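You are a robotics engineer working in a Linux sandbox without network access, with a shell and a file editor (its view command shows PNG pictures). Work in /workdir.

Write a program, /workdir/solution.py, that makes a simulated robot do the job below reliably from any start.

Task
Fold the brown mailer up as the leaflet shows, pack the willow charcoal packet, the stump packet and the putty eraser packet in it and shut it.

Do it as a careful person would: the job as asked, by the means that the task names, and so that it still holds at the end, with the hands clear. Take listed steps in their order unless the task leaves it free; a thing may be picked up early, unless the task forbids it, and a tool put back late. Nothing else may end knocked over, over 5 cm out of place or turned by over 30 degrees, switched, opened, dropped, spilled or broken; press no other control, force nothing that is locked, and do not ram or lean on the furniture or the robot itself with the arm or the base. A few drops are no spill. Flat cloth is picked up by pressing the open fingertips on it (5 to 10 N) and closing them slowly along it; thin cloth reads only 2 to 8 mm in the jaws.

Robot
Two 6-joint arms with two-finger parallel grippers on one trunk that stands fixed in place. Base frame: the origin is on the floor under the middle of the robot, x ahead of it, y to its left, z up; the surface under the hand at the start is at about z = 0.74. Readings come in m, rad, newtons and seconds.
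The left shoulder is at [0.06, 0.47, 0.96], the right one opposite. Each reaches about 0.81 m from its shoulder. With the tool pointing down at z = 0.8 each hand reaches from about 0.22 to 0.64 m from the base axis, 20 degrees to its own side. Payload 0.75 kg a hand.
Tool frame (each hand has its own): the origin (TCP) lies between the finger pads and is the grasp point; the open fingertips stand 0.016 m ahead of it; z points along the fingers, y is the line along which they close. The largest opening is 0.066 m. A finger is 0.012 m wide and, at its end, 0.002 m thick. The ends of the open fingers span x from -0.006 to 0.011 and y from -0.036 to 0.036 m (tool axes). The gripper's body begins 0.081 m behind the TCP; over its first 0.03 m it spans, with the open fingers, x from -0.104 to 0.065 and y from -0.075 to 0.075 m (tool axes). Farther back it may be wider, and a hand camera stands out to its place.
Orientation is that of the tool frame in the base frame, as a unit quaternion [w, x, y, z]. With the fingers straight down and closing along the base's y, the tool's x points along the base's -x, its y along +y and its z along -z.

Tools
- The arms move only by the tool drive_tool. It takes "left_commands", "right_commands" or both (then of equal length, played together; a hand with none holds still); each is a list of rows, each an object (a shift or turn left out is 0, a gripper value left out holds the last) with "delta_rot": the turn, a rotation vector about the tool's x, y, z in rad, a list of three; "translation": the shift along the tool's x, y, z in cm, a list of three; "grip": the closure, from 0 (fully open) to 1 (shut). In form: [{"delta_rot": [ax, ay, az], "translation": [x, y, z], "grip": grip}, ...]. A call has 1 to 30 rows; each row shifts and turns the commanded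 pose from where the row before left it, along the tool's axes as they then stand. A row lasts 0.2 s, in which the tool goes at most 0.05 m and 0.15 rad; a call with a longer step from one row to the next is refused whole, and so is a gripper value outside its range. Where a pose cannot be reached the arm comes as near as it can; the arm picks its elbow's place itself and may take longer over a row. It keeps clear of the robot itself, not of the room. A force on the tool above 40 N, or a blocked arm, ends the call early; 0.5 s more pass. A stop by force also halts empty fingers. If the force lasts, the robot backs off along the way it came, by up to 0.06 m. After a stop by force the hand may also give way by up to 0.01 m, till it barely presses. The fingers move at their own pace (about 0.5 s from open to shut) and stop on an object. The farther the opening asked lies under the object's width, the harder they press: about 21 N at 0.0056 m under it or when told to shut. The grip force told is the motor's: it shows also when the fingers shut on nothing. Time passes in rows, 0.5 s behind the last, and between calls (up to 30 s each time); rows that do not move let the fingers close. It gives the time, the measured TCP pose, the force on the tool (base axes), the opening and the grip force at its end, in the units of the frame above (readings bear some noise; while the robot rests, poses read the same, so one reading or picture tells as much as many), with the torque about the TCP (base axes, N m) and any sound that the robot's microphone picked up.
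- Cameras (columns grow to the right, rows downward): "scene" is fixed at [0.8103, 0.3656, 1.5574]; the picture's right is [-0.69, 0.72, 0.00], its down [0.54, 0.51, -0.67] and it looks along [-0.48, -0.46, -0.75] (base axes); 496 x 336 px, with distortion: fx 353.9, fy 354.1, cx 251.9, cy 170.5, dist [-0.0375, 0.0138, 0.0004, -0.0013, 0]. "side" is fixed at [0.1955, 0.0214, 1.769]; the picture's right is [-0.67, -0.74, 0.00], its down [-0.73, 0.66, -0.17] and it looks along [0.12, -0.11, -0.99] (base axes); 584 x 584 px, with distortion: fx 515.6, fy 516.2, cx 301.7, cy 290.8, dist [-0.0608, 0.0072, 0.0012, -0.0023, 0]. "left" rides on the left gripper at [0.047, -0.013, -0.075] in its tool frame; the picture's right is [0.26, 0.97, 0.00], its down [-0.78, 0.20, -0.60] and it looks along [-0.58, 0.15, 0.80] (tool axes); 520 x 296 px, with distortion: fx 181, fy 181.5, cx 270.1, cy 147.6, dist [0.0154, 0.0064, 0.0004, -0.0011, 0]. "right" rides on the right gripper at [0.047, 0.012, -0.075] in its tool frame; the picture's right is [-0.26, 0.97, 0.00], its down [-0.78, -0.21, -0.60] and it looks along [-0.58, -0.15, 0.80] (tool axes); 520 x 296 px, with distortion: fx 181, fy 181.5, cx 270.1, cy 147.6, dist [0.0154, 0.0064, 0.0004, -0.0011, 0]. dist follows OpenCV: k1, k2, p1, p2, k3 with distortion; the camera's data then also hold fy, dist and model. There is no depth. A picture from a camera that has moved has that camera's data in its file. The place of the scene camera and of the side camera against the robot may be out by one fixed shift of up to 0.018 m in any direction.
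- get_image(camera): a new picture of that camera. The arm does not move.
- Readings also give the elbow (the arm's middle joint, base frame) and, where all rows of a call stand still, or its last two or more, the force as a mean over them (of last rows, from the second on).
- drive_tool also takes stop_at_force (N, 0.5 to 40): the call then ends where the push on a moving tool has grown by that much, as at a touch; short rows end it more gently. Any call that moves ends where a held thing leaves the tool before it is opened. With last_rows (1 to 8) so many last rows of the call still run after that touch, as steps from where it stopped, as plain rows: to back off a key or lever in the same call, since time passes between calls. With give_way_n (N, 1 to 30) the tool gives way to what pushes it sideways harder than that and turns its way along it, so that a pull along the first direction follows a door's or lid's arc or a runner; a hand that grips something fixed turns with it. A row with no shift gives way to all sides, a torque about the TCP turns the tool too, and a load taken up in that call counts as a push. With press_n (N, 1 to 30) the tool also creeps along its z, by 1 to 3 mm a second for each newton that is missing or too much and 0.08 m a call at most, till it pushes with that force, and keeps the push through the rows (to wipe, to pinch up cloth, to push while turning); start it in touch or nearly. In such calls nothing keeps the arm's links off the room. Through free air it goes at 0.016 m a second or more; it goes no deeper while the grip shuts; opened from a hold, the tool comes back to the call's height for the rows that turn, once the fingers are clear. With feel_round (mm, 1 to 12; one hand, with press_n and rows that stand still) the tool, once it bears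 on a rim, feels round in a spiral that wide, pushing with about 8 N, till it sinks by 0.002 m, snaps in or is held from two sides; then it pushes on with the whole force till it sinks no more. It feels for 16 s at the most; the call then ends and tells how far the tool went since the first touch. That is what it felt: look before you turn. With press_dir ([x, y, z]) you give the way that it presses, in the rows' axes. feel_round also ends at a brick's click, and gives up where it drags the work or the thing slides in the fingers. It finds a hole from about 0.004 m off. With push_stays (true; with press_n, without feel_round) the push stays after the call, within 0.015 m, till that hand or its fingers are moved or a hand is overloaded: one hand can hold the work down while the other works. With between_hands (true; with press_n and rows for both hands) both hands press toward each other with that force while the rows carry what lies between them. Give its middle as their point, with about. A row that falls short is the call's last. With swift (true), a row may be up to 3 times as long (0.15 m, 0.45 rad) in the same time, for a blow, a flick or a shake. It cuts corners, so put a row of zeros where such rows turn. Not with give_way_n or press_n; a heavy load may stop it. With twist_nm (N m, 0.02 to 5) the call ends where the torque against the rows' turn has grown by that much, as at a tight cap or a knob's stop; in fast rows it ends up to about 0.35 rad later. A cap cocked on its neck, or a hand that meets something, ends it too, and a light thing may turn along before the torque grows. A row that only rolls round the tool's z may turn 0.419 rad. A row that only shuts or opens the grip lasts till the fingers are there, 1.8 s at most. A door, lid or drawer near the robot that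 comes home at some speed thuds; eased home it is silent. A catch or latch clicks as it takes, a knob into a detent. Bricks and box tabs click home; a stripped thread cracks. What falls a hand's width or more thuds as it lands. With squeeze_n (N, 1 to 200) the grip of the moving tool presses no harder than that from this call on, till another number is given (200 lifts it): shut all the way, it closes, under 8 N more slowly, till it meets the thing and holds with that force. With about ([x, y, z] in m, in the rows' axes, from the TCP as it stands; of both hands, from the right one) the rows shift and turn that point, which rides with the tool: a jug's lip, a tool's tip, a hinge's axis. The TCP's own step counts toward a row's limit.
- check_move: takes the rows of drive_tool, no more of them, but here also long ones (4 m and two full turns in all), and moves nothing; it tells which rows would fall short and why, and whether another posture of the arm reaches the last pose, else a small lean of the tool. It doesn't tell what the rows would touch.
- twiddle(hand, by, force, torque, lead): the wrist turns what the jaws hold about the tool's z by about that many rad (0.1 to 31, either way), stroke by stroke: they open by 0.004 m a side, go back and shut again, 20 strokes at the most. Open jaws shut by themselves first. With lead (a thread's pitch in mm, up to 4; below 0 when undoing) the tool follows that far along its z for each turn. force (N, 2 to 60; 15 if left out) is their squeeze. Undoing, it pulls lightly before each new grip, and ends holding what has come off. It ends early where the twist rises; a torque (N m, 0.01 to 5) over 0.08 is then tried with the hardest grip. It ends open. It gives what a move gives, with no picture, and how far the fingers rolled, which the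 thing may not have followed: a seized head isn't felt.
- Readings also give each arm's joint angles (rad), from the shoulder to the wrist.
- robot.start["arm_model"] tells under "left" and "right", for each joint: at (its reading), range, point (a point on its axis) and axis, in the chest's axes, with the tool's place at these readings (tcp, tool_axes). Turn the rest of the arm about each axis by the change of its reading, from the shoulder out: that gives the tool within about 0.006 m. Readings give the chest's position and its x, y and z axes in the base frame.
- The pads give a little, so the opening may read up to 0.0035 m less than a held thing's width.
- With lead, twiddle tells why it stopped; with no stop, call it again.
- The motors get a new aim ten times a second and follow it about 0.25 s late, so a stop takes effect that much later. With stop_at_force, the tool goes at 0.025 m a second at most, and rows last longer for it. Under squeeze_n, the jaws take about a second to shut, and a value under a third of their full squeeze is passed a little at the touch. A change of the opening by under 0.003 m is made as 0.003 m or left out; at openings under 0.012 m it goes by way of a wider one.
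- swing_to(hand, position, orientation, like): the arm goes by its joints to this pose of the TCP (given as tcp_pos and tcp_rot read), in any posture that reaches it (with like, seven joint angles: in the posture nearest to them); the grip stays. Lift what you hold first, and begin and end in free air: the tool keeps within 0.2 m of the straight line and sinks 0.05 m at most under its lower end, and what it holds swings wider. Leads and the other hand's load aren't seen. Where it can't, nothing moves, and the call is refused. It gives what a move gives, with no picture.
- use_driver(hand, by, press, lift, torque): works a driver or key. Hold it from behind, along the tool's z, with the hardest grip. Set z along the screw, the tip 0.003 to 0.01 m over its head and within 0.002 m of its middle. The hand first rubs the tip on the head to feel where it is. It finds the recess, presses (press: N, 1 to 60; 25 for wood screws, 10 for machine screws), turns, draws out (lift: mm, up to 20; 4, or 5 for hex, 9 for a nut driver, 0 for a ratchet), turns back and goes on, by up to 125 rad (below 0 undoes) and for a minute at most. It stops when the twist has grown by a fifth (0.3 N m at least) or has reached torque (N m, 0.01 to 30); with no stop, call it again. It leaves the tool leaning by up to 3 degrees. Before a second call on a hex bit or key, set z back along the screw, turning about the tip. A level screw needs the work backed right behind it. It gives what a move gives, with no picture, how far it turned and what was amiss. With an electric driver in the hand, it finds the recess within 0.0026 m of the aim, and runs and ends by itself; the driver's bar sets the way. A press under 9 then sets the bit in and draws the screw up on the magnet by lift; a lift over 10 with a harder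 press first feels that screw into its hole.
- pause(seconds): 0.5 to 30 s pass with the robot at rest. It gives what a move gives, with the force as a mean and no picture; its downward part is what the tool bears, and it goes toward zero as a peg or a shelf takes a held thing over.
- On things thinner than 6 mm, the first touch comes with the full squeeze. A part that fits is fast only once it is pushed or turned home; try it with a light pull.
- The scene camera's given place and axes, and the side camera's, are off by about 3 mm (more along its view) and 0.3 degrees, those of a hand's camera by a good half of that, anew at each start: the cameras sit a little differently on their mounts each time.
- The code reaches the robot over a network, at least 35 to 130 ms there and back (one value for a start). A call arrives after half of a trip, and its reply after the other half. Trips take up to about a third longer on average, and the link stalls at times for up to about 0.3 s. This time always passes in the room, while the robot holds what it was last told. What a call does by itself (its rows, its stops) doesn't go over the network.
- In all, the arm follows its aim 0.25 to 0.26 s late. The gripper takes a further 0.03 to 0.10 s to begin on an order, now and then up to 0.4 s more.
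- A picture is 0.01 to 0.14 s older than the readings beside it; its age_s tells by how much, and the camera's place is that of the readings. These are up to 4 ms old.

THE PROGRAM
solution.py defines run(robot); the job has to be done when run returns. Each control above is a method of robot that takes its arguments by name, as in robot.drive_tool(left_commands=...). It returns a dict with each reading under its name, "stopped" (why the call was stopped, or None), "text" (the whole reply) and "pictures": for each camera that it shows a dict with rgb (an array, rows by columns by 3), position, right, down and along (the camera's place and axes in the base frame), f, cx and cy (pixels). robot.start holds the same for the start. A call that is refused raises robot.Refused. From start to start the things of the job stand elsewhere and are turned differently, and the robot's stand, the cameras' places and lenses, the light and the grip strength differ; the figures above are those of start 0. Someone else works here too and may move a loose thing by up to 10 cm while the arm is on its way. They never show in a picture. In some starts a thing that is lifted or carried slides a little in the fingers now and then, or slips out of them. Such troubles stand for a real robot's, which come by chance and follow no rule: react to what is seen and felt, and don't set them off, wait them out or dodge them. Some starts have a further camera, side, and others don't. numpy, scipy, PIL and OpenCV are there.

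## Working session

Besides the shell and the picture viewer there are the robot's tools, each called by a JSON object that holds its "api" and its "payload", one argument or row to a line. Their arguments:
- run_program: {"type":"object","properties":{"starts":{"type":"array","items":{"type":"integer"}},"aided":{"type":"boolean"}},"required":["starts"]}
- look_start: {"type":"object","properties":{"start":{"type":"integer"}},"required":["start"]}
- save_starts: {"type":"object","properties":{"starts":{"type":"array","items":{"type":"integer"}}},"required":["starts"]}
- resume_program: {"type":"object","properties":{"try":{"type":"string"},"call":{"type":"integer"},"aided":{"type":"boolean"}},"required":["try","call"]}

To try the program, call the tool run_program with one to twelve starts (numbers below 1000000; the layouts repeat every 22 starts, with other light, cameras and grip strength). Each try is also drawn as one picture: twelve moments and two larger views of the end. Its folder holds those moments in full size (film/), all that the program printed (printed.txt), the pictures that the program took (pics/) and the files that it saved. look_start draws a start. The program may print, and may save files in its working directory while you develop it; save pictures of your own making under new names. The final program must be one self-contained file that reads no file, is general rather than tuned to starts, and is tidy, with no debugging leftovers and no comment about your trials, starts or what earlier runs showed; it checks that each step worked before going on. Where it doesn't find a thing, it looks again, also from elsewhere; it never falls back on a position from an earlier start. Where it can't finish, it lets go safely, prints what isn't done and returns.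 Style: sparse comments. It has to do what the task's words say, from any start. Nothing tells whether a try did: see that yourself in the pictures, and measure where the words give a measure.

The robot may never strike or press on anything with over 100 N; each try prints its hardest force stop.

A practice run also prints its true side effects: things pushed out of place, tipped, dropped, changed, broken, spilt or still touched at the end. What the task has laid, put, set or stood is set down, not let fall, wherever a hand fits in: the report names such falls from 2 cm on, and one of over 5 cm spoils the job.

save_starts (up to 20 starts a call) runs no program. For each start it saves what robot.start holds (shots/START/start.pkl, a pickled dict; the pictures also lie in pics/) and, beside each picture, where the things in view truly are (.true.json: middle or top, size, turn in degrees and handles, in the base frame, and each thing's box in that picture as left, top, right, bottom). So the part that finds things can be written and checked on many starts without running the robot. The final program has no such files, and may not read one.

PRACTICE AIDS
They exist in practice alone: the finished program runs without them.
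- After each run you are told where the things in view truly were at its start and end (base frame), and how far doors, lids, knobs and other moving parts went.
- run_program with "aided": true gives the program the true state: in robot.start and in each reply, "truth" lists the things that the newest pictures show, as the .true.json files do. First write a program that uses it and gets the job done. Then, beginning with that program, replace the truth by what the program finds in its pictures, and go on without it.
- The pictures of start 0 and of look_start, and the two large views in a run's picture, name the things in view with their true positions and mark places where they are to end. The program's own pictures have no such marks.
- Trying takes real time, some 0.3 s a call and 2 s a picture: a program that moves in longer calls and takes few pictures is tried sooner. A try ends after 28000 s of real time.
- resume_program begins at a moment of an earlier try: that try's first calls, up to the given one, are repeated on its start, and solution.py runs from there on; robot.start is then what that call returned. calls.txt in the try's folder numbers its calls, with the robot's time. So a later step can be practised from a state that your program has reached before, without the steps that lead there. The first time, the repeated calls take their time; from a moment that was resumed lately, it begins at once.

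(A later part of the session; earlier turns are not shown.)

{"api": "run_program", "payload": {
  "starts": [114,115,116,117,118,119,120,121,122,123,124,125],
  "aided": true
}}

```text
start 114: the program ran to its end; ended at 1301 s after 697 calls; force stops 1, the hardest at 40 N; side effects: none; picture: runs/100_start114/film.png
truly, at the start (base frame, m): brown mailer middle [0.397, 0.272, 0.741], turned -61.0 degrees; willow charcoal packet middle [0.517, -0.208, 0.766], turned -102.0 degrees; brown mailer inside top [0.401, 0.274, 0.743], turned -61.0 degrees; stump packet middle [0.434, -0.19, 0.766], turned -102.0 degrees; putty eraser packet middle [0.351, -0.172, 0.766], turned -102.0 degrees; goods board middle [0.434, -0.19, 0.749], turned -102.0 degrees; brown mailer right front ear middle [0.377, 0.139, 0.741], turned to -0.0 degrees (shut 90.0, open 0.0); brown mailer front wall middle [0.325, 0.233, 0.741], turned to 0.0 degrees (shut 90.0, open 0.0); brown mailer right outer wall middle [0.455, 0.167, 0.741], turned to -0.0 degrees (shut 90.0, open 0.0); brown mailer right wall top middle [0.471, 0.136, 0.741], turned to -0.0 degrees (shut 90.0, open 0.0); brown mailer right inner wall middle [0.488, 0.107, 0.741], turned to -0.0 degrees (shut 90.0, open 0.0); brown mailer right back ear middle [0.52, 0.217, 0.741], turned to 0.0 degrees (shut 90.0, open 0.0); brown mailer back wall middle [0.47, 0.312, 0.741], turned to -0.0 degrees (shut 90.0, open 0.0); brown mailer left front ear middle [0.274, 0.328, 0.741], turned to -0.0 degrees (shut 90.0, open 0.0); brown mailer left outer wall middle [0.34, 0.378, 0.741], turned to -0.0 degrees (shut 90.0, open 0.0); brown mailer left back ear middle [0.417, 0.406, 0.741], turned to 0.0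 degrees (shut 90.0, open 0.0)
truly, at the end (base frame, m): brown mailer middle [0.394, 0.092, 0.741], turned -98.0 degrees; willow charcoal packet middle [0.39, 0.095, 0.751], turned -98.0 degrees; stump packet middle [0.397, 0.093, 0.767], turned -98.0 degrees; putty eraser packet middle [0.4, 0.093, 0.783], turned -98.0 degrees; brown mailer left wall top middle [0.406, 0.176, 0.804], turned to 94.4 degrees (shut 90.0, open 0.0)
truly, parts that move: brown mailer right front ear turns from 90 (shut) to 0 (open) degrees: -0 at the start, -20.7 to 154.7 on the way, 89.4 at the end; brown mailer front wall turns from 90 (shut) to 0 (open) degrees: 0 at the start, 0 to 145.5 on the way, 89.2 at the end; brown mailer right outer wall turns from 90 (shut) to 0 (open) degrees: -0 at the start, -0 to 90.5 on the way, 89.6 at the end; brown mailer right wall top turns from 90 (shut) to 0 (open) degrees: -0 at the start, -0 to 98.5 on the way, 90.7 at the end; brown mailer right inner wall turns from 90 (shut) to 0 (open) degrees: -0 at the start, -0.1 to 109.8 on the way, 88.6 at the end; brown mailer right back ear turns from 90 (shut) to 0 (open) degrees: 0 at the start, -6.9 to 158 on the way, 89.5 at the end; brown mailer back wall turns from 90 (shut) to 0 (open) degrees: -0 at the start, -0 to 141.5 on the way, 91.2 at the end; brown mailer left front ear turns from 90 (shut) to 0 (open) degrees: -0 at the start, -22.1 to 154.5 on the way, 89.5 at the end
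rolling in the left wall: injected
rolling in the left wall: the right arm cannot reach [457.  86. 786.]
rolling in the left wall: the left arm was held up (stopped in row 8 (left hand): the force on the tool passed its limit at 40 N (the readings are from after the stop); the commanded pose is now the measured one)
folding the lid panel: injected

start 115: the program ran to its end; ended at 1205 s after 629 calls; force stops 0; side effects: none; picture: runs/100_start115/film.png
truly, at the start (base frame, m): brown mailer middle [0.404, 0.217, 0.741], turned -92.0 degrees; willow charcoal packet middle [0.368, -0.125, 0.766], turned 8.0 degrees; brown mailer inside top [0.408, 0.216, 0.743], turned -92.0 degrees; stump packet middle [0.379, -0.21, 0.766], turned 8.0 degrees; putty eraser packet middle [0.39, -0.294, 0.766], turned 8.0 degrees; goods board middle [0.379, -0.21, 0.749], turned 8.0 degrees; brown mailer right front ear middle [0.318, 0.112, 0.741], turned to -0.0 degrees (shut 90.0, open 0.0); brown mailer front wall middle [0.321, 0.22, 0.741], turned to 0.0 degrees (shut 90.0, open 0.0); brown mailer right inner wall middle [0.397, 0.028, 0.741], turned to -0.0 degrees (shut 90.0, open 0.0); brown mailer right outer wall middle [0.399, 0.097, 0.741], turned to -0.0 degrees (shut 90.0, open 0.0); brown mailer right wall top middle [0.398, 0.062, 0.741], turned to -0.0 degrees (shut 90.0, open 0.0); brown mailer right back ear middle [0.481, 0.106, 0.741], turned to 0.0 degrees (shut 90.0, open 0.0); brown mailer left front ear middle [0.326, 0.327, 0.741], turned to -0.0 degrees (shut 90.0, open 0.0); brown mailer back wall middle [0.487, 0.213, 0.741], turned to -0.0 degrees (shut 90.0, open 0.0); brown mailer left outer wall middle [0.408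, 0.336, 0.741], turned to -0.0 degrees (shut 90.0, open 0.0); brown mailer left wall top middle [0.41, 0.371, 0.741], turned to -0.0 degrees (shut 90.0, open 0.0)
truly, at the end (base frame, m): brown mailer middle [0.362, 0.101, 0.741], turned -93.0 degrees; willow charcoal packet middle [0.358, 0.101, 0.751], turned 87.0 degrees; brown mailer inside top [0.366, 0.101, 0.743], turned -93.0 degrees; stump packet middle [0.359, 0.103, 0.767], turned -94.0 degrees; putty eraser packet middle [0.359, 0.107, 0.783], turned -94.0 degrees; brown mailer left wall top middle [0.366, 0.186, 0.804], turned to 93.8 degrees (shut 90.0, open 0.0); goods board middle [0.379, -0.21, 0.749], turned 8.0 degrees; brown mailer left outer wall middle [0.366, 0.189, 0.773], turned to 89.6 degrees (shut 90.0, open 0.0)
truly, parts that move: brown mailer right front ear turns from 90 (shut) to 0 (open) degrees: -0 at the start, -19.6 to 154.8 on the way, 89.5 at the end; brown mailer front wall turns from 90 (shut) to 0 (open) degrees: 0 at the start, 0 to 145.1 on the way, 89.2 at the end; brown mailer right inner wall turns from 90 (shut) to 0 (open) degrees: -0 at the start, -0.1 to 109.7 on the way, 85.5 at the end; brown mailer right outer wall turns from 90 (shut) to 0 (open) degrees: -0 at the start, -0 to 90.5 on the way, 89.6 at the end; brown mailer right wall top turns from 90 (shut) to 0 (open) degrees: -0 at the start, -0 to 98.7 on the way, 93.9 at the end; brown mailer right back ear turns from 90 (shut) to 0 (open) degrees: 0 at the start, -7.2 to 152.2 on the way, 89.5 at the end; brown mailer left front ear turns from 90 (shut) to 0 (open) degrees: -0 at the start, -20.6 to 151.7 on the way, 89.5 at the end; brown mailer back wall turns from 90 (shut) to 0 (open) degrees: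 -0 at the start, -0 to 141.6 on the way, 91.2 at the end
rolling in the right wall: injected
folding the lid panel: injected

start 116: the program ran to its end; ended at 1195 s after 637 calls; force stops 0; side effects: none; picture: runs/100_start116/film.png
truly, at the start (base frame, m): brown mailer middle [0.311, 0.045, 0.741], turned -90.0 degrees; willow charcoal packet middle [0.506, -0.397, 0.766], turned -151.0 degrees; brown mailer inside top [0.315, 0.045, 0.743], turned -90.0 degrees; stump packet middle [0.464, -0.323, 0.766], turned -151.0 degrees; putty eraser packet middle [0.422, -0.249, 0.766], turned -151.0 degrees; goods board middle [0.464, -0.323, 0.749], turned -151.0 degrees; brown mailer front wall middle [0.229, 0.045, 0.741], turned to 0.0 degrees (shut 90.0, open 0.0); brown mailer right front ear middle [0.23, -0.063, 0.741], turned to -0.0 degrees (shut 90.0, open 0.0); brown mailer right outer wall middle [0.311, -0.075, 0.741], turned to -0.0 degrees (shut 90.0, open 0.0); brown mailer right wall top middle [0.311, -0.11, 0.741], turned to -0.0 degrees (shut 90.0, open 0.0); brown mailer back wall middle [0.395, 0.044, 0.741], turned to -0.0 degrees (shut 90.0, open 0.0); brown mailer right back ear middle [0.393, -0.063, 0.741], turned to 0.0 degrees (shut 90.0, open 0.0); brown mailer right inner wall middle [0.311, -0.144, 0.741], turned to -0.0 degrees (shut 90.0, open 0.0); brown mailer left front ear middle [0.23, 0.152, 0.741], turned to -0.0 degrees (shut 90.0, open 0.0); brown mailer left outer wall middle [0.311, 0.165, 0.741], turned to -0.0 degrees (shut 90.0, open 0.0); brown mailer left back ear middle [0.393, 0.152, 0.741], turned to 0.0 degrees (shut 90.0, open 0.0)
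truly, at the end (base frame, m): brown mailer middle [0.355, 0.115, 0.741], turned -101.0 degrees; willow charcoal packet middle [0.363, 0.113, 0.751], turned 78.0 degrees; brown mailer inside top [0.359, 0.114, 0.743], turned -101.0 degrees; stump packet middle [0.332, 0.115, 0.761], turned 79.0 degrees; putty eraser packet middle [0.316, 0.119, 0.763], turned 79.0 degrees; goods board middle [0.464, -0.323, 0.749], turned -151.0 degrees; brown mailer left wall top middle [0.371, 0.199, 0.804], turned to 94.3 degrees (shut 90.0, open 0.0); brown mailer left front ear middle [0.343, 0.204, 0.772], turned to 89.4 degrees (shut 90.0, open 0.0); brown mailer left outer wall middle [0.372, 0.202, 0.773], turned to 89.6 degrees (shut 90.0, open 0.0); brown mailer left inner wall middle [0.371, 0.195, 0.773], turned to 85.0 degrees (shut 90.0, open 0.0); brown mailer left lid wing middle [0.371, 0.19, 0.779], turned to 92.2 degrees (shut 90.0, open 0.0)
truly, parts that move: brown mailer front wall turns from 90 (shut) to 0 (open) degrees: 0 at the start, -0.2 to 145.5 on the way, 89.2 at the end; brown mailer right front ear turns from 90 (shut) to 0 (open) degrees: -0 at the start, -20.7 to 155 on the way, 89.4 at the end; brown mailer right outer wall turns from 90 (shut) to 0 (open) degrees: -0 at the start, -0 to 90.5 on the way, 89.6 at the end; brown mailer right wall top turns from 90 (shut) to 0 (open) degrees: -0 at the start, -0 to 98.7 on the way, 93.9 at the end; brown mailer back wall turns from 90 (shut) to 0 (open) degrees: -0 at the start, -0 to 141.8 on the way, 91.2 at the end; brown mailer right back ear turns from 90 (shut) to 0 (open) degrees: 0 at the start, -7.4 to 159.7 on the way, 89.5 at the end; brown mailer right inner wall turns from 90 (shut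) to 0 (open) degrees: -0 at the start, -0.3 to 108.4 on the way, 85.5 at the end; brown mailer left front ear turns from 90 (shut) to 0 (open) degrees: -0 at the start, -21.7 to 156.2 on the way, 89.4 at the end
rolling in the left wall: injected
folding the lid panel: injected

start 117: the program ran to its end; ended at 1213 s after 668 calls; force stops 2, the hardest at 40 N; side effects: none; picture: runs/100_start117/film.png
truly, at the start (base frame, m): brown mailer middle [0.399, 0.201, 0.741], turned -68.0 degrees; willow charcoal packet middle [0.345, -0.272, 0.766], turned 97.0 degrees; brown mailer inside top [0.403, 0.202, 0.743], turned -68.0 degrees; stump packet middle [0.429, -0.262, 0.766], turned 97.0 degrees; putty eraser packet middle [0.513, -0.251, 0.766], turned 97.0 degrees; brown mailer right front ear middle [0.364, 0.07, 0.741], turned to -0.0 degrees (shut 90.0, open 0.0); brown mailer front wall middle [0.323, 0.17, 0.741], turned to 0.0 degrees (shut 90.0, open 0.0); brown mailer right outer wall middle [0.444, 0.089, 0.741], turned to -0.0 degrees (shut 90.0, open 0.0); brown mailer right wall top middle [0.457, 0.057, 0.741], turned to -0.0 degrees (shut 90.0, open 0.0); goods board middle [0.429, -0.262, 0.749], turned 97.0 degrees; brown mailer right inner wall middle [0.47, 0.026, 0.741], turned to -0.0 degrees (shut 90.0, open 0.0); brown mailer left front ear middle [0.283, 0.27, 0.741], turned to -0.0 degrees (shut 90.0, open 0.0); brown mailer right back ear middle [0.515, 0.132, 0.741], turned to 0.0 degrees (shut 90.0, open 0.0); brown mailer back wall middle [0.476, 0.232, 0.741], turned to -0.0 degrees (shut 90.0, open 0.0); brown mailer left outer wall middle [0.354, 0.312, 0.741], turned to -0.0 degrees (shut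 90.0, open 0.0); brown mailer left wall top middle [0.341, 0.344, 0.741], turned to -0.0 degrees (shut 90.0, open 0.0)
truly, at the end (base frame, m): brown mailer middle [0.34, 0.144, 0.741], turned -82.0 degrees; willow charcoal packet middle [0.33, 0.144, 0.751], turned 99.0 degrees; brown mailer inside top [0.344, 0.145, 0.743], turned -82.0 degrees; stump packet middle [0.327, 0.143, 0.767], turned 98.0 degrees; putty eraser packet middle [0.318, 0.142, 0.783], turned 99.0 degrees; brown mailer left wall top middle [0.329, 0.228, 0.804], turned to 93.9 degrees (shut 90.0, open 0.0); brown mailer left outer wall middle [0.328, 0.232, 0.773], turned to 89.6 degrees (shut 90.0, open 0.0); brown mailer left front ear middle [0.3, 0.225, 0.772], turned to 89.5 degrees (shut 90.0, open 0.0); brown mailer left inner wall middle [0.329, 0.225, 0.773], turned to 85.4 degrees (shut 90.0, open 0.0); brown mailer left back ear middle [0.357, 0.232, 0.771], turned to 89.5 degrees (shut 90.0, open 0.0); brown mailer left lid wing middle [0.331, 0.22, 0.779], turned to 91.0 degrees (shut 90.0, open 0.0); goods board middle [0.43, -0.262, 0.749], turned 97.0 degrees
truly, parts that move: brown mailer right front ear turns from 90 (shut) to 0 (open) degrees: -0 at the start, -20.6 to 154.6 on the way, 89.5 at the end; brown mailer front wall turns from 90 (shut) to 0 (open) degrees: 0 at the start, 0 to 145.5 on the way, 89.2 at the end; brown mailer right outer wall turns from 90 (shut) to 0 (open) degrees: -0 at the start, -0 to 90.5 on the way, 89.6 at the end; brown mailer right wall top turns from 90 (shut) to 0 (open) degrees: -0 at the start, -0 to 98.4 on the way, 93.7 at the end; brown mailer right inner wall turns from 90 (shut) to 0 (open) degrees: -0 at the start,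 -0 to 108.5 on the way, 85.7 at the end; brown mailer left front ear turns from 90 (shut) to 0 (open) degrees: -0 at the start, -21.7 to 159.4 on the way, 89.5 at the end; brown mailer right back ear turns from 90 (shut) to 0 (open) degrees: 0 at the start, -7.4 to 161.6 on the way, 89.5 at the end; brown mailer back wall turns from 90 (shut) to 0 (open) degrees: -0 at the start, -0 to 141.7 on the way, 91.2 at the end
rolling in the right wall: injected
folding the lid panel: injected
folding the lid panel: the left arm was held up (stopped in row 2 (left hand): the force on the tool passed its limit at 40 N (the readings are from after the stop) (hand on the other arm); the commanded pose is now the measured one)
folding the lid panel: the left arm was held up (stopped in row 2 (left hand): the force on the tool passed its limit at 40 N (the readings are from after the stop) (hand on the other arm); the commanded pose is now the measured one)

start 118: the program ran to its end; ended at 1205 s after 651 calls; force stops 0; side effects: none; picture: runs/100_start118/film.png
truly, at the start (base frame, m): brown mailer middle [0.353, 0.026, 0.741], turned -128.0 degrees; willow charcoal packet middle [0.334, -0.309, 0.766], turned 94.0 degrees; brown mailer inside top [0.356, 0.023, 0.743], turned -128.0 degrees; stump packet middle [0.419, -0.303, 0.766], turned 94.0 degrees; putty eraser packet middle [0.504, -0.297, 0.766], turned 94.0 degrees; goods board middle [0.419, -0.303, 0.749], turned 94.0 degrees; brown mailer right outer wall middle [0.279, -0.068, 0.741], turned to -0.0 degrees (shut 90.0, open 0.0); brown mailer right front ear middle [0.223, -0.008, 0.741], turned to -0.0 degrees (shut 90.0, open 0.0); brown mailer front wall middle [0.288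, 0.077, 0.741], turned to 0.0 degrees (shut 90.0, open 0.0); brown mailer right wall top middle [0.257, -0.096, 0.741], turned to -0.0 degrees (shut 90.0, open 0.0); brown mailer right back ear middle [0.351, -0.109, 0.741], turned to 0.0 degrees (shut 90.0, open 0.0); brown mailer back wall middle [0.419, -0.026, 0.741], turned to -0.0 degrees (shut 90.0, open 0.0); brown mailer right inner wall middle [0.236, -0.123, 0.741], turned to -0.0 degrees (shut 90.0, open 0.0); brown mailer left front ear middle [0.355, 0.161, 0.741], turned to -0.0 degrees (shut 90.0, open 0.0); brown mailer left outer wall middle [0.427, 0.12, 0.741], turned to -0.0 degrees (shut 90.0, open 0.0); brown mailer right lid wing middle [0.421, -0.154, 0.741], turned to 0.0 degrees (shut 90.0, open 0.0)
truly, at the end (base frame, m): brown mailer middle [0.374, 0.112, 0.741], turned -89.0 degrees; willow charcoal packet middle [0.365, 0.116, 0.751], turned 93.0 degrees; brown mailer inside top [0.378, 0.113, 0.743], turned -89.0 degrees; stump packet middle [0.365, 0.111, 0.767], turned 92.0 degrees; putty eraser packet middle [0.365, 0.113, 0.783], turned 93.0 degrees; goods board middle [0.419, -0.303, 0.749], turned 94.0 degrees; brown mailer left wall top middle [0.372, 0.198, 0.805], turned to 88.3 degrees (shut 90.0, open 0.0); brown mailer left front ear middle [0.343, 0.197, 0.772], turned to 89.4 degrees (shut 90.0, open 0.0); brown mailer left outer wall middle [0.372, 0.201, 0.773], turned to 89.6 degrees (shut 90.0, open 0.0); brown mailer left inner wall middle [0.372, 0.194, 0.774], turned to 91.1 degrees (shut 90.0, open 0.0); brown mailer left lid wing middle [0.374, 0.188, 0.779], turned to 92.6 degrees (shut 90.0, open 0.0); brown mailer left back ear middle [0.4, 0.198, 0.771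], turned to 89.5 degrees (shut 90.0, open 0.0)
truly, parts that move: brown mailer right outer wall turns from 90 (shut) to 0 (open) degrees: -0 at the start, -0 to 90.5 on the way, 89.6 at the end; brown mailer right front ear turns from 90 (shut) to 0 (open) degrees: -0 at the start, -19.2 to 155.1 on the way, 89.5 at the end; brown mailer front wall turns from 90 (shut) to 0 (open) degrees: 0 at the start, -0.3 to 145 on the way, 89.2 at the end; brown mailer right wall top turns from 90 (shut) to 0 (open) degrees: -0 at the start, -0 to 98.8 on the way, 93.8 at the end; brown mailer right back ear turns from 90 (shut) to 0 (open) degrees: 0 at the start, -6.3 to 155.3 on the way, 89.5 at the end; brown mailer back wall turns from 90 (shut) to 0 (open) degrees: -0 at the start, -0.1 to 140.9 on the way, 91.2 at the end; brown mailer right inner wall turns from 90 (shut) to 0 (open) degrees: -0 at the start, -0 to 109.1 on the way, 85.5 at the end; brown mailer left front ear turns from 90 (shut) to 0 (open) degrees: -0 at the start, -21.7 to 151.7 on the way, 89.4 at the end
folding the left outer panel: injected
folding the lid panel: injected

start 119: the program ran to its end; ended at 1207 s after 652 calls; force stops 1, the hardest at 40 N; side effects: none; picture: runs/100_start119/film.png
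truly, at the start (base frame, m): brown mailer middle [0.35, 0.115, 0.741], turned -91.0 degrees; willow charcoal packet middle [0.405, -0.318, 0.766], turned 128.0 degrees; brown mailer inside top [0.354, 0.115, 0.743], turned -91.0 degrees; stump packet middle [0.472, -0.266, 0.766], turned 128.0 degrees; putty eraser packet middle [0.539, -0.213, 0.766], turned 128.0 degrees; brown mailer front wall middle [0.267, 0.117, 0.741], turned to 0.0 degrees (shut 90.0, open 0.0); brown mailer back wall middle [0.433, 0.113, 0.741], turned to -0.0 degrees (shut 90.0, open 0.0); brown mailer right outer wall middle [0.347, -0.005, 0.741], turned to -0.0 degrees (shut 90.0, open 0.0); brown mailer right front ear middle [0.266, 0.01, 0.741], turned to -0.0 degrees (shut 90.0, open 0.0); brown mailer right back ear middle [0.429, 0.006, 0.741], turned to 0.0 degrees (shut 90.0, open 0.0); brown mailer right wall top middle [0.346, -0.04, 0.741], turned to -0.0 degrees (shut 90.0, open 0.0); brown mailer left outer wall middle [0.353, 0.235, 0.741], turned to -0.0 degrees (shut 90.0, open 0.0); brown mailer left front ear middle [0.271, 0.225, 0.741], turned to -0.0 degrees (shut 90.0, open 0.0); brown mailer left back ear middle [0.434, 0.221, 0.741], turned to 0.0 degrees (shut 90.0, open 0.0); brown mailer right inner wall middle [0.345, -0.073, 0.741], turned to -0.0 degrees (shut 90.0, open 0.0); brown mailer left wall top middle [0.354, 0.27, 0.741], turned to -0.0 degrees (shut 90.0, open 0.0)
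truly, at the end (base frame, m): brown mailer middle [0.395, 0.138, 0.741], turned -97.0 degrees; willow charcoal packet middle [0.383, 0.144, 0.751], turned 85.0 degrees; brown mailer inside top [0.399, 0.137, 0.743], turned -97.0 degrees; stump packet middle [0.383, 0.141, 0.767], turned 84.0 degrees; putty eraser packet middle [0.384, 0.143, 0.783], turned 85.0 degrees; brown mailer left wall top middle [0.406, 0.222, 0.804], turned to 94.6 degrees (shut 90.0, open 0.0); brown mailer left front ear middle [0.377, 0.226, 0.772], turned to 89.5 degrees (shut 90.0, open 0.0); brown mailer left outer wall middle [0.407, 0.226, 0.773], turned to 89.6 degrees (shut 90.0, open 0.0); brown mailer left inner wall middle [0.406, 0.219, 0.773], turned to 84.7 degrees (shut 90.0, open 0.0); brown mailer left lid wing middle [0.407, 0.215, 0.779], turned to 89.0 degrees (shut 90.0, open 0.0); goods board middle [0.472, -0.266, 0.749], turned 128.0 degrees; brown mailer left back ear middle [0.434, 0.219, 0.771], turned to 89.5 degrees (shut 90.0, open 0.0)
truly, parts that move: brown mailer front wall turns from 90 (shut) to 0 (open) degrees: 0 at the start, -0.9 to 145.2 on the way, 89.2 at the end; brown mailer back wall turns from 90 (shut) to 0 (open) degrees: -0 at the start, -0 to 140.7 on the way, 91.2 at the end; brown mailer right outer wall turns from 90 (shut) to 0 (open) degrees: -0 at the start, -0 to 90.5 on the way, 89.6 at the end; brown mailer right front ear turns from 90 (shut) to 0 (open) degrees: -0 at the start, -19.9 to 154.3 on the way, 89.5 at the end; brown mailer right back ear turns from 90 (shut) to 0 (open) degrees: 0 at the start, -6.3 to 164.4 on the way, 89.5 at the end; brown mailer right wall top turns from 90 (shut) to 0 (open) degrees: -0 at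 the start, -0.1 to 98.4 on the way, 91.8 at the end; brown mailer left outer wall turns from 90 (shut) to 0 (open) degrees: -0 at the start, -0 to 90.6 on the way, 89.6 at the end; brown mailer left front ear turns from 90 (shut) to 0 (open) degrees: -0 at the start, -23.1 to 160.2 on the way, 89.5 at the end
folding the left front ear panel: injected
folding the lid panel: injected
folding the lid panel: the left arm was held up (stopped in row 2 (left hand): the force on the tool passed its limit at 40 N (the readings are from after the stop) (hand on the other arm); the commanded pose is now the measured one)

start 120: the program ran to its end; ended at 1201 s after 629 calls; force stops 0; side effects: none; picture: runs/100_start120/film.png
truly, at the start (base frame, m): brown mailer middle [0.347, 0.24, 0.741], turned -87.0 degrees; willow charcoal packet middle [0.527, -0.07, 0.766], turned -18.0 degrees; brown mailer inside top [0.351, 0.24, 0.743], turned -87.0 degrees; stump packet middle [0.501, -0.151, 0.766], turned -18.0 degrees; putty eraser packet middle [0.474, -0.231, 0.766], turned -18.0 degrees; brown mailer back wall middle [0.43, 0.244, 0.741], turned to -0.0 degrees (shut 90.0, open 0.0); brown mailer front wall middle [0.265, 0.236, 0.741], turned to 0.0 degrees (shut 90.0, open 0.0); brown mailer left back ear middle [0.423, 0.352, 0.741], turned to 0.0 degrees (shut 90.0, open 0.0); brown mailer right back ear middle [0.434, 0.137, 0.741], turned to 0.0 degrees (shut 90.0, open 0.0); brown mailer left outer wall middle [0.341, 0.36, 0.741], turned to -0.0 degrees (shut 90.0, open 0.0); brown mailer right outer wall middle [0.353, 0.12, 0.741], turned to -0.0 degrees (shut 90.0, open 0.0); brown mailer lid middle [0.511, 0.248, 0.741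], turned to -0.0 degrees (shut 90.0, open 0.0); brown mailer left front ear middle [0.261, 0.344, 0.741], turned to -0.0 degrees (shut 90.0, open 0.0); brown mailer right front ear middle [0.271, 0.129, 0.741], turned to -0.0 degrees (shut 90.0, open 0.0); brown mailer left wall top middle [0.34, 0.395, 0.741], turned to -0.0 degrees (shut 90.0, open 0.0); brown mailer right wall top middle [0.355, 0.086, 0.741], turned to -0.0 degrees (shut 90.0, open 0.0)
truly, at the end (base frame, m): brown mailer middle [0.351, 0.113, 0.741], turned -91.0 degrees; willow charcoal packet middle [0.348, 0.113, 0.751], turned 87.0 degrees; brown mailer inside top [0.355, 0.113, 0.743], turned -91.0 degrees; stump packet middle [0.342, 0.117, 0.767], turned 89.0 degrees; putty eraser packet middle [0.346, 0.118, 0.783], turned -91.0 degrees; brown mailer left wall top middle [0.353, 0.198, 0.804], turned to 94.4 degrees (shut 90.0, open 0.0); brown mailer left front ear middle [0.324, 0.199, 0.772], turned to 89.5 degrees (shut 90.0, open 0.0); brown mailer left outer wall middle [0.353, 0.202, 0.773], turned to 89.6 degrees (shut 90.0, open 0.0); brown mailer left inner wall middle [0.353, 0.195, 0.773], turned to 84.9 degrees (shut 90.0, open 0.0); brown mailer left lid wing middle [0.354, 0.189, 0.779], turned to 93.9 degrees (shut 90.0, open 0.0); brown mailer left back ear middle [0.381, 0.198, 0.771], turned to 89.5 degrees (shut 90.0, open 0.0)
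truly, parts that move: brown mailer back wall turns from 90 (shut) to 0 (open) degrees: -0 at the start, -0 to 141.8 on the way, 91.2 at the end; brown mailer front wall turns from 90 (shut) to 0 (open) degrees: 0 at the start, 0 to 145.5 on the way, 89.2 at the end; brown mailer left back ear turns from 90 (shut) to 0 (open) degrees: 0 at the start, -22.8 to 159.4 on the way, 89.5 at the end; brown mailer right back ear turns from 90 (shut) to 0 (open) degrees: 0 at the start, -7.2 to 161.2 on the way, 89.5 at the end; brown mailer left outer wall turns from 90 (shut) to 0 (open) degrees: -0 at the start, -0 to 90.5 on the way, 89.6 at the end; brown mailer right outer wall turns from 90 (shut) to 0 (open) degrees: -0 at the start, -0 to 90.5 on the way, 89.6 at the end; brown mailer lid turns from 90 (shut) to 0 (open) degrees: -0 at the start, -81.3 to 91.5 on the way, 91.5 at the end; brown mailer left front ear turns from 90 (shut) to 0 (open) degrees: -0 at the start, -22.2 to 168.4 on the way, 89.5 at the end
rolling in the left wall: injected
folding the right wing panel: injected

start 121: the program ran to its end; ended at 1195 s after 633 calls; force stops 0; side effects: none; picture: runs/100_start121/film.png
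truly, at the start (base frame, m): brown mailer middle [0.404, 0.123, 0.741], turned -85.0 degrees; willow charcoal packet middle [0.483, -0.391, 0.766], turned -137.0 degrees; brown mailer inside top [0.408, 0.124, 0.743], turned -85.0 degrees; stump packet middle [0.425, -0.329, 0.766], turned -137.0 degrees; putty eraser packet middle [0.367, -0.267, 0.766], turned -137.0 degrees; brown mailer right front ear middle [0.332, 0.01, 0.741], turned to -0.0 degrees (shut 90.0, open 0.0); brown mailer right outer wall middle [0.414, 0.004, 0.741], turned to -0.0 degrees (shut 90.0, open 0.0); brown mailer front wall middle [0.322, 0.117, 0.741], turned to 0.0 degrees (shut 90.0, open 0.0); brown mailer right wall top middle [0.417, -0.031, 0.741], turned to -0.0 degrees (shut 90.0, open 0.0); brown mailer right inner wall middle [0.42, -0.065, 0.741], turned to -0.0 degrees (shut 90.0, open 0.0); goods board middle [0.425, -0.329, 0.749], turned -137.0 degrees; brown mailer right back ear middle [0.494, 0.023, 0.741], turned to 0.0 degrees (shut 90.0, open 0.0); brown mailer back wall middle [0.487, 0.13, 0.741], turned to -0.0 degrees (shut 90.0, open 0.0); brown mailer left front ear middle [0.314, 0.224, 0.741], turned to -0.0 degrees (shut 90.0, open 0.0); brown mailer left outer wall middle [0.394, 0.243, 0.741], turned to -0.0 degrees (shut 90.0, open 0.0); brown mailer right lid wing middle [0.576, 0.037, 0.741], turned to 0.0 degrees (shut 90.0, open 0.0)
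truly, at the end (base frame, m): brown mailer middle [0.374, 0.099, 0.741], turned -98.0 degrees; willow charcoal packet middle [0.37, 0.108, 0.751], turned -97.0 degrees; brown mailer inside top [0.378, 0.099, 0.743], turned -98.0 degrees; stump packet middle [0.369, 0.103, 0.767], turned 82.0 degrees; putty eraser packet middle [0.367, 0.1, 0.783], turned 82.0 degrees; goods board middle [0.425, -0.329, 0.749], turned -137.0 degrees; brown mailer left wall top middle [0.386, 0.184, 0.804], turned to 93.9 degrees (shut 90.0, open 0.0); brown mailer left front ear middle [0.357, 0.188, 0.772], turned to 89.5 degrees (shut 90.0, open 0.0)
truly, parts that move: brown mailer right front ear turns from 90 (shut) to 0 (open) degrees: -0 at the start, -20.4 to 154.2 on the way, 89.5 at the end; brown mailer right outer wall turns from 90 (shut) to 0 (open) degrees: -0 at the start, -0 to 90.5 on the way, 89.6 at the end; brown mailer front wall turns from 90 (shut) to 0 (open) degrees: 0 at the start, -0.8 to 145.4 on the way, 89.2 at the end; brown mailer right wall top turns from 90 (shut) to 0 (open) degrees: -0 at the start, -0 to 98.9 on the way, 94 at the end; brown mailer right inner wall turns from 90 (shut) to 0 (open) degrees: -0 at the start, -0 to 109.9 on the way, 85.3 at the end; brown mailer right back ear turns from 90 (shut) to 0 (open) degrees: 0 at the start, -8.4 to 154.5 on the way, 89.5 at the end; brown mailer back wall turns from 90 (shut) to 0 (open) degrees: -0 at the start, -0.1 to 141.9 on the way, 91.2 at the end; brown mailer left front ear turns from 90 (shut) to 0 (open) degrees: -0 at the start, -21.6 to 162.1 on the way, 89.5 at the end
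rolling in the right wall: injected

start 122: the program ran to its end; ended at 1145 s after 614 calls; force stops 1, the hardest at 44 N; side effects: none; picture: runs/100_start122/film.png
truly, at the start (base frame, m): brown mailer middle [0.353, 0.142, 0.741], turned -91.0 degrees; willow charcoal packet middle [0.337, -0.182, 0.766], turned 25.0 degrees; brown mailer inside top [0.357, 0.142, 0.743], turned -91.0 degrees; stump packet middle [0.372, -0.26, 0.766], turned 25.0 degrees; putty eraser packet middle [0.408, -0.337, 0.766], turned 25.0 degrees; brown mailer right outer wall middle [0.35, 0.022, 0.741], turned to -0.0 degrees (shut 90.0, open 0.0); brown mailer right front ear middle [0.269, 0.037, 0.741], turned to -0.0 degrees (shut 90.0, open 0.0); brown mailer right wall top middle [0.35, -0.013, 0.741], turned to -0.0 degrees (shut 90.0, open 0.0); brown mailer right back ear middle [0.432, 0.033, 0.741], turned to 0.0 degrees (shut 90.0, open 0.0); brown mailer front wall middle [0.27, 0.144, 0.741], turned to 0.0 degrees (shut 90.0, open 0.0); brown mailer back wall middle [0.436, 0.14, 0.741], turned to -0.0 degrees (shut 90.0, open 0.0); brown mailer right inner wall middle [0.349, -0.046, 0.741], turned to -0.0 degrees (shut 90.0, open 0.0); brown mailer right lid wing middle [0.515, 0.038, 0.741], turned to 0.0 degrees (shut 90.0, open 0.0); brown mailer lid middle [0.518, 0.139, 0.741], turned to -0.0 degrees (shut 90.0, open 0.0); brown mailer left outer wall middle [0.356, 0.262, 0.741], turned to -0.0 degrees (shut 90.0, open 0.0); brown mailer left front ear middle [0.274, 0.252, 0.741], turned to -0.0 degrees (shut 90.0, open 0.0)
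truly, at the end (base frame, m): brown mailer middle [0.362, 0.097, 0.741], turned -99.0 degrees; willow charcoal packet middle [0.361, 0.101, 0.751], turned -99.0 degrees; brown mailer inside top [0.366, 0.096, 0.743], turned -99.0 degrees; stump packet middle [0.36, 0.096, 0.767], turned -99.0 degrees; putty eraser packet middle [0.36, 0.102, 0.783], turned -99.0 degrees; goods board middle [0.372, -0.259, 0.749], turned 25.0 degrees; brown mailer left wall top middle [0.375, 0.181, 0.804], turned to 94.7 degrees (shut 90.0, open 0.0); brown mailer left front ear middle [0.346, 0.186, 0.772], turned to 89.5 degrees (shut 90.0, open 0.0)
truly, parts that move: brown mailer right outer wall turns from 90 (shut) to 0 (open) degrees: -0 at the start, -0 to 90.5 on the way, 89.6 at the end; brown mailer right front ear turns from 90 (shut) to 0 (open) degrees: -0 at the start, -19.6 to 154.7 on the way, 89.5 at the end; brown mailer right wall top turns from 90 (shut) to 0 (open) degrees: -0 at the start, -0.3 to 98.6 on the way, 93.9 at the end; brown mailer right back ear turns from 90 (shut) to 0 (open) degrees: 0 at the start, -7 to 156.5 on the way, 89.5 at the end; brown mailer front wall turns from 90 (shut) to 0 (open) degrees: 0 at the start, 0 to 145.1 on the way, 89.2 at the end; brown mailer back wall turns from 90 (shut) to 0 (open) degrees: -0 at the start, -0 to 141.6 on the way, 91.2 at the end; brown mailer right inner wall turns from 90 (shut) to 0 (open) degrees: -0 at the start, -0.3 to 108.7 on the way, 85.5 at the end; brown mailer right lid wing turns from 90 (shut) to 0 (open) degrees: 0 at the start, 0 to 153.8 on the way, 91.8 at the end
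packing the putty eraser packet: the right arm was held up (stopped in row 6 (right hand): the held thing left the tool; the commanded pose is now the measured one)

start 123: the program ran to its end; ended at 1183 s after 618 calls; force stops 0; side effects: none; picture: runs/100_start123/film.png
truly, at the start (base frame, m): brown mailer middle [0.404, 0.253, 0.741], turned -87.0 degrees; willow charcoal packet middle [0.52, -0.228, 0.766], turned -165.0 degrees; brown mailer inside top [0.408, 0.254, 0.743], turned -87.0 degrees; stump packet middle [0.498, -0.146, 0.766], turned -165.0 degrees; putty eraser packet middle [0.476, -0.064, 0.766], turned -165.0 degrees; brown mailer front wall middle [0.321, 0.249, 0.741], turned to 0.0 degrees (shut 90.0, open 0.0); brown mailer right front ear middle [0.327, 0.142, 0.741], turned to -0.0 degrees (shut 90.0, open 0.0); brown mailer right outer wall middle [0.409, 0.134, 0.741], turned to -0.0 degrees (shut 90.0, open 0.0); brown mailer right wall top middle [0.411, 0.099, 0.741], turned to -0.0 degrees (shut 90.0, open 0.0); brown mailer left front ear middle [0.317, 0.357, 0.741], turned to -0.0 degrees (shut 90.0, open 0.0); brown mailer back wall middle [0.487, 0.258, 0.741], turned to -0.0 degrees (shut 90.0, open 0.0); brown mailer right back ear middle [0.49, 0.15, 0.741], turned to 0.0 degrees (shut 90.0, open 0.0); brown mailer left outer wall middle [0.398, 0.373, 0.741], turned to -0.0 degrees (shut 90.0, open 0.0); brown mailer right inner wall middle [0.413, 0.065, 0.741], turned to -0.0 degrees (shut 90.0, open 0.0); brown mailer left wall top middle [0.396, 0.408, 0.741], turned to -0.0 degrees (shut 90.0, open 0.0); brown mailer left back ear middle [0.48, 0.365, 0.741], turned to 0.0 degrees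 (shut 90.0, open 0.0)
truly, at the end (base frame, m): brown mailer middle [0.36, 0.083, 0.741], turned -94.0 degrees; willow charcoal packet middle [0.354, 0.085, 0.751], turned -94.0 degrees; stump packet middle [0.354, 0.083, 0.767], turned -94.0 degrees; putty eraser packet middle [0.354, 0.083, 0.783], turned -95.0 degrees
truly, parts that move: brown mailer front wall turns from 90 (shut) to 0 (open) degrees: 0 at the start, -0.3 to 145.6 on the way, 89.2 at the end; brown mailer right front ear turns from 90 (shut) to 0 (open) degrees: -0 at the start, -20.8 to 154.1 on the way, 89.5 at the end; brown mailer right outer wall turns from 90 (shut) to 0 (open) degrees: -0 at the start, -0 to 90.5 on the way, 89.6 at the end; brown mailer right wall top turns from 90 (shut) to 0 (open) degrees: -0 at the start, -0.1 to 98.5 on the way, 94 at the end; brown mailer left front ear turns from 90 (shut) to 0 (open) degrees: -0 at the start, -23.1 to 158.1 on the way, 89.4 at the end; brown mailer back wall turns from 90 (shut) to 0 (open) degrees: -0 at the start, -0 to 142 on the way, 91.2 at the end; brown mailer right back ear turns from 90 (shut) to 0 (open) degrees: 0 at the start, -7.5 to 163.5 on the way, 89.5 at the end; brown mailer left outer wall turns from 90 (shut) to 0 (open) degrees: -0 at the start, -0 to 90.5 on the way, 89.6 at the end

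start 124: the program ran to its end; ended at 1187 s after 608 calls; force stops 1, the hardest at 40 N; side effects: none; picture: runs/100_start124/film.png
truly, at the start (base frame, m): brown mailer middle [0.346, 0.265, 0.741], turned -97.0 degrees; willow charcoal packet middle [0.578, -0.12, 0.766], turned -81.0 degrees; brown mailer inside top [0.35, 0.265, 0.743], turned -97.0 degrees; stump packet middle [0.494, -0.134, 0.766], turned -81.0 degrees; putty eraser packet middle [0.41, -0.147, 0.766], turned -81.0 degrees; brown mailer back wall middle [0.428, 0.255, 0.741], turned to -0.0 degrees (shut 90.0, open 0.0); brown mailer left back ear middle [0.439, 0.362, 0.741], turned to 0.0 degrees (shut 90.0, open 0.0); brown mailer left outer wall middle [0.36, 0.384, 0.741], turned to -0.0 degrees (shut 90.0, open 0.0); brown mailer lid middle [0.509, 0.246, 0.741], turned to -0.0 degrees (shut 90.0, open 0.0); goods board middle [0.494, -0.134, 0.749], turned -81.0 degrees; brown mailer left lid wing middle [0.521, 0.345, 0.741], turned to 0.0 degrees (shut 90.0, open 0.0); brown mailer left wall top middle [0.364, 0.419, 0.741], turned to -0.0 degrees (shut 90.0, open 0.0); brown mailer right inner wall middle [0.323, 0.078, 0.741], turned to -0.0 degrees (shut 90.0, open 0.0); brown mailer right back ear middle [0.414, 0.149, 0.741], turned to 0.0 degrees (shut 90.0, open 0.0); brown mailer front wall middle [0.264, 0.275, 0.741], turned to 0.0 degrees (shut 90.0, open 0.0); brown mailer left front ear middle [0.277, 0.382, 0.741], turned to -0.0 degrees (shut 90.0, open 0.0)
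truly, at the end (base frame, m): brown mailer middle [0.368, 0.119, 0.741], turned -93.0 degrees; willow charcoal packet middle [0.362, 0.121, 0.751], turned -91.0 degrees; brown mailer inside top [0.372, 0.119, 0.743], turned -93.0 degrees; stump packet middle [0.364, 0.122, 0.767], turned -92.0 degrees; putty eraser packet middle [0.365, 0.12, 0.783], turned -92.0 degrees; brown mailer left wall top middle [0.372, 0.204, 0.804], turned to 94.6 degrees (shut 90.0, open 0.0); brown mailer left front ear middle [0.343, 0.206, 0.772], turned to 89.5 degrees (shut 90.0, open 0.0); brown mailer left outer wall middle [0.372, 0.207, 0.773], turned to 89.6 degrees (shut 90.0, open 0.0); brown mailer left inner wall middle [0.372, 0.2, 0.773], turned to 84.7 degrees (shut 90.0, open 0.0); brown mailer left lid wing middle [0.373, 0.196, 0.779], turned to 90.7 degrees (shut 90.0, open 0.0); brown mailer left back ear middle [0.4, 0.203, 0.771], turned to 89.5 degrees (shut 90.0, open 0.0)
truly, parts that move: brown mailer back wall turns from 90 (shut) to 0 (open) degrees: -0 at the start, -0 to 141.9 on the way, 91.2 at the end; brown mailer left back ear turns from 90 (shut) to 0 (open) degrees: 0 at the start, -23.3 to 154.1 on the way, 89.5 at the end; brown mailer left outer wall turns from 90 (shut) to 0 (open) degrees: -0 at the start, -0 to 90.4 on the way, 89.6 at the end; brown mailer lid turns from 90 (shut) to 0 (open) degrees: -0 at the start, -77.1 to 91.5 on the way, 91.4 at the end; brown mailer left lid wing turns from 90 (shut) to 0 (open) degrees: 0 at the start, 0 to 152.2 on the way, 90.7 at the end; brown mailer left wall top turns from 90 (shut) to 0 (open) degrees: -0 at the start, -0 to 98.9 on the way, 94.6 at the end; brown mailer right inner wall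 turns from 90 (shut) to 0 (open) degrees: -0 at the start, -0 to 107.8 on the way, 85.5 at the end; brown mailer right back ear turns from 90 (shut) to 0 (open) degrees: 0 at the start, -8 to 162.9 on the way, 89.5 at the end
rolling in the left wall: the left arm was held up (stopped in row 7 (left hand): the force on the tool passed its limit at 40 N (the readings are from after the stop); the commanded pose is now the measured one)

start 125: the program ran to its end; ended at 1180 s after 606 calls; force stops 0; side effects: none; picture: runs/100_start125/film.png
truly, at the start (base frame, m): brown mailer middle [0.351, 0.236, 0.741], turned -123.0 degrees; willow charcoal packet middle [0.495, -0.307, 0.766], turned -175.0 degrees; brown mailer inside top [0.355, 0.234, 0.743], turned -123.0 degrees; stump packet middle [0.487, -0.223, 0.766], turned -175.0 degrees; putty eraser packet middle [0.479, -0.138, 0.766], turned -175.0 degrees; brown mailer right back ear middle [0.361, 0.101, 0.741], turned to 0.0 degrees (shut 90.0, open 0.0); brown mailer right outer wall middle [0.286, 0.135, 0.741], turned to -0.0 degrees (shut 90.0, open 0.0); brown mailer right wall top middle [0.267, 0.106, 0.741], turned to -0.0 degrees (shut 90.0, open 0.0); brown mailer right inner wall middle [0.249, 0.078, 0.741], turned to -0.0 degrees (shut 90.0, open 0.0); brown mailer back wall middle [0.421, 0.191, 0.741], turned to -0.0 degrees (shut 90.0, open 0.0); brown mailer right lid wing middle [0.435, 0.063, 0.741], turned to 0.0 degrees (shut 90.0, open 0.0); brown mailer right front ear middle [0.224, 0.19, 0.741], turned to -0.0 degrees (shut 90.0, open 0.0); brown mailer lid middle [0.489, 0.147, 0.741], turned to -0.0 degrees (shut 90.0, open 0.0); brown mailer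 front wall middle [0.282, 0.281, 0.741], turned to 0.0 degrees (shut 90.0, open 0.0); goods board middle [0.487, -0.223, 0.749], turned -175.0 degrees; brown mailer left back ear middle [0.478, 0.282, 0.741], turned to 0.0 degrees (shut 90.0, open 0.0)
truly, at the end (base frame, m): brown mailer middle [0.349, 0.108, 0.741], turned -92.0 degrees; willow charcoal packet middle [0.346, 0.111, 0.751], turned -93.0 degrees; brown mailer inside top [0.353, 0.108, 0.743], turned -92.0 degrees; stump packet middle [0.347, 0.111, 0.767], turned -93.0 degrees; putty eraser packet middle [0.346, 0.112, 0.783], turned -93.0 degrees; brown mailer left wall top middle [0.353, 0.193, 0.804], turned to 94.1 degrees (shut 90.0, open 0.0); brown mailer left front ear middle [0.324, 0.194, 0.772], turned to 89.5 degrees (shut 90.0, open 0.0); brown mailer left outer wall middle [0.353, 0.196, 0.773], turned to 89.6 degrees (shut 90.0, open 0.0); brown mailer left inner wall middle [0.353, 0.189, 0.773], turned to 85.3 degrees (shut 90.0, open 0.0); brown mailer left lid wing middle [0.354, 0.184, 0.779], turned to 92.2 degrees (shut 90.0, open 0.0); brown mailer left back ear middle [0.381, 0.192, 0.771], turned to 89.5 degrees (shut 90.0, open 0.0)
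truly, parts that move: brown mailer right back ear turns from 90 (shut) to 0 (open) degrees: 0 at the start, -7.4 to 163.3 on the way, 89.5 at the end; brown mailer right outer wall turns from 90 (shut) to 0 (open) degrees: -0 at the start, -0 to 90.5 on the way, 89.6 at the end; brown mailer right wall top turns from 90 (shut) to 0 (open) degrees: -0 at the start, -0 to 98.6 on the way, 93.9 at the end; brown mailer right inner wall turns from 90 (shut) to 0 (open) degrees: -0 at the start, -0 to 109.3 on the way, 85.5 at the end; brown mailer back wall turns from 90 (shut) to 0 (open) degrees: -0 at the start, -0.1 to 141.8 on the way, 91.2 at the end; brown mailer right lid wing turns from 90 (shut) to 0 (open) degrees: 0 at the start, 0 to 150.2 on the way, 89.6 at the end; brown mailer right front ear turns from 90 (shut) to 0 (open) degrees: -0 at the start, -22.3 to 155.8 on the way, 89.5 at the end; brown mailer lid turns from 90 (shut) to 0 (open) degrees: -0 at the start, -79.7 to 91.5 on the way, 91.4 at the end
```

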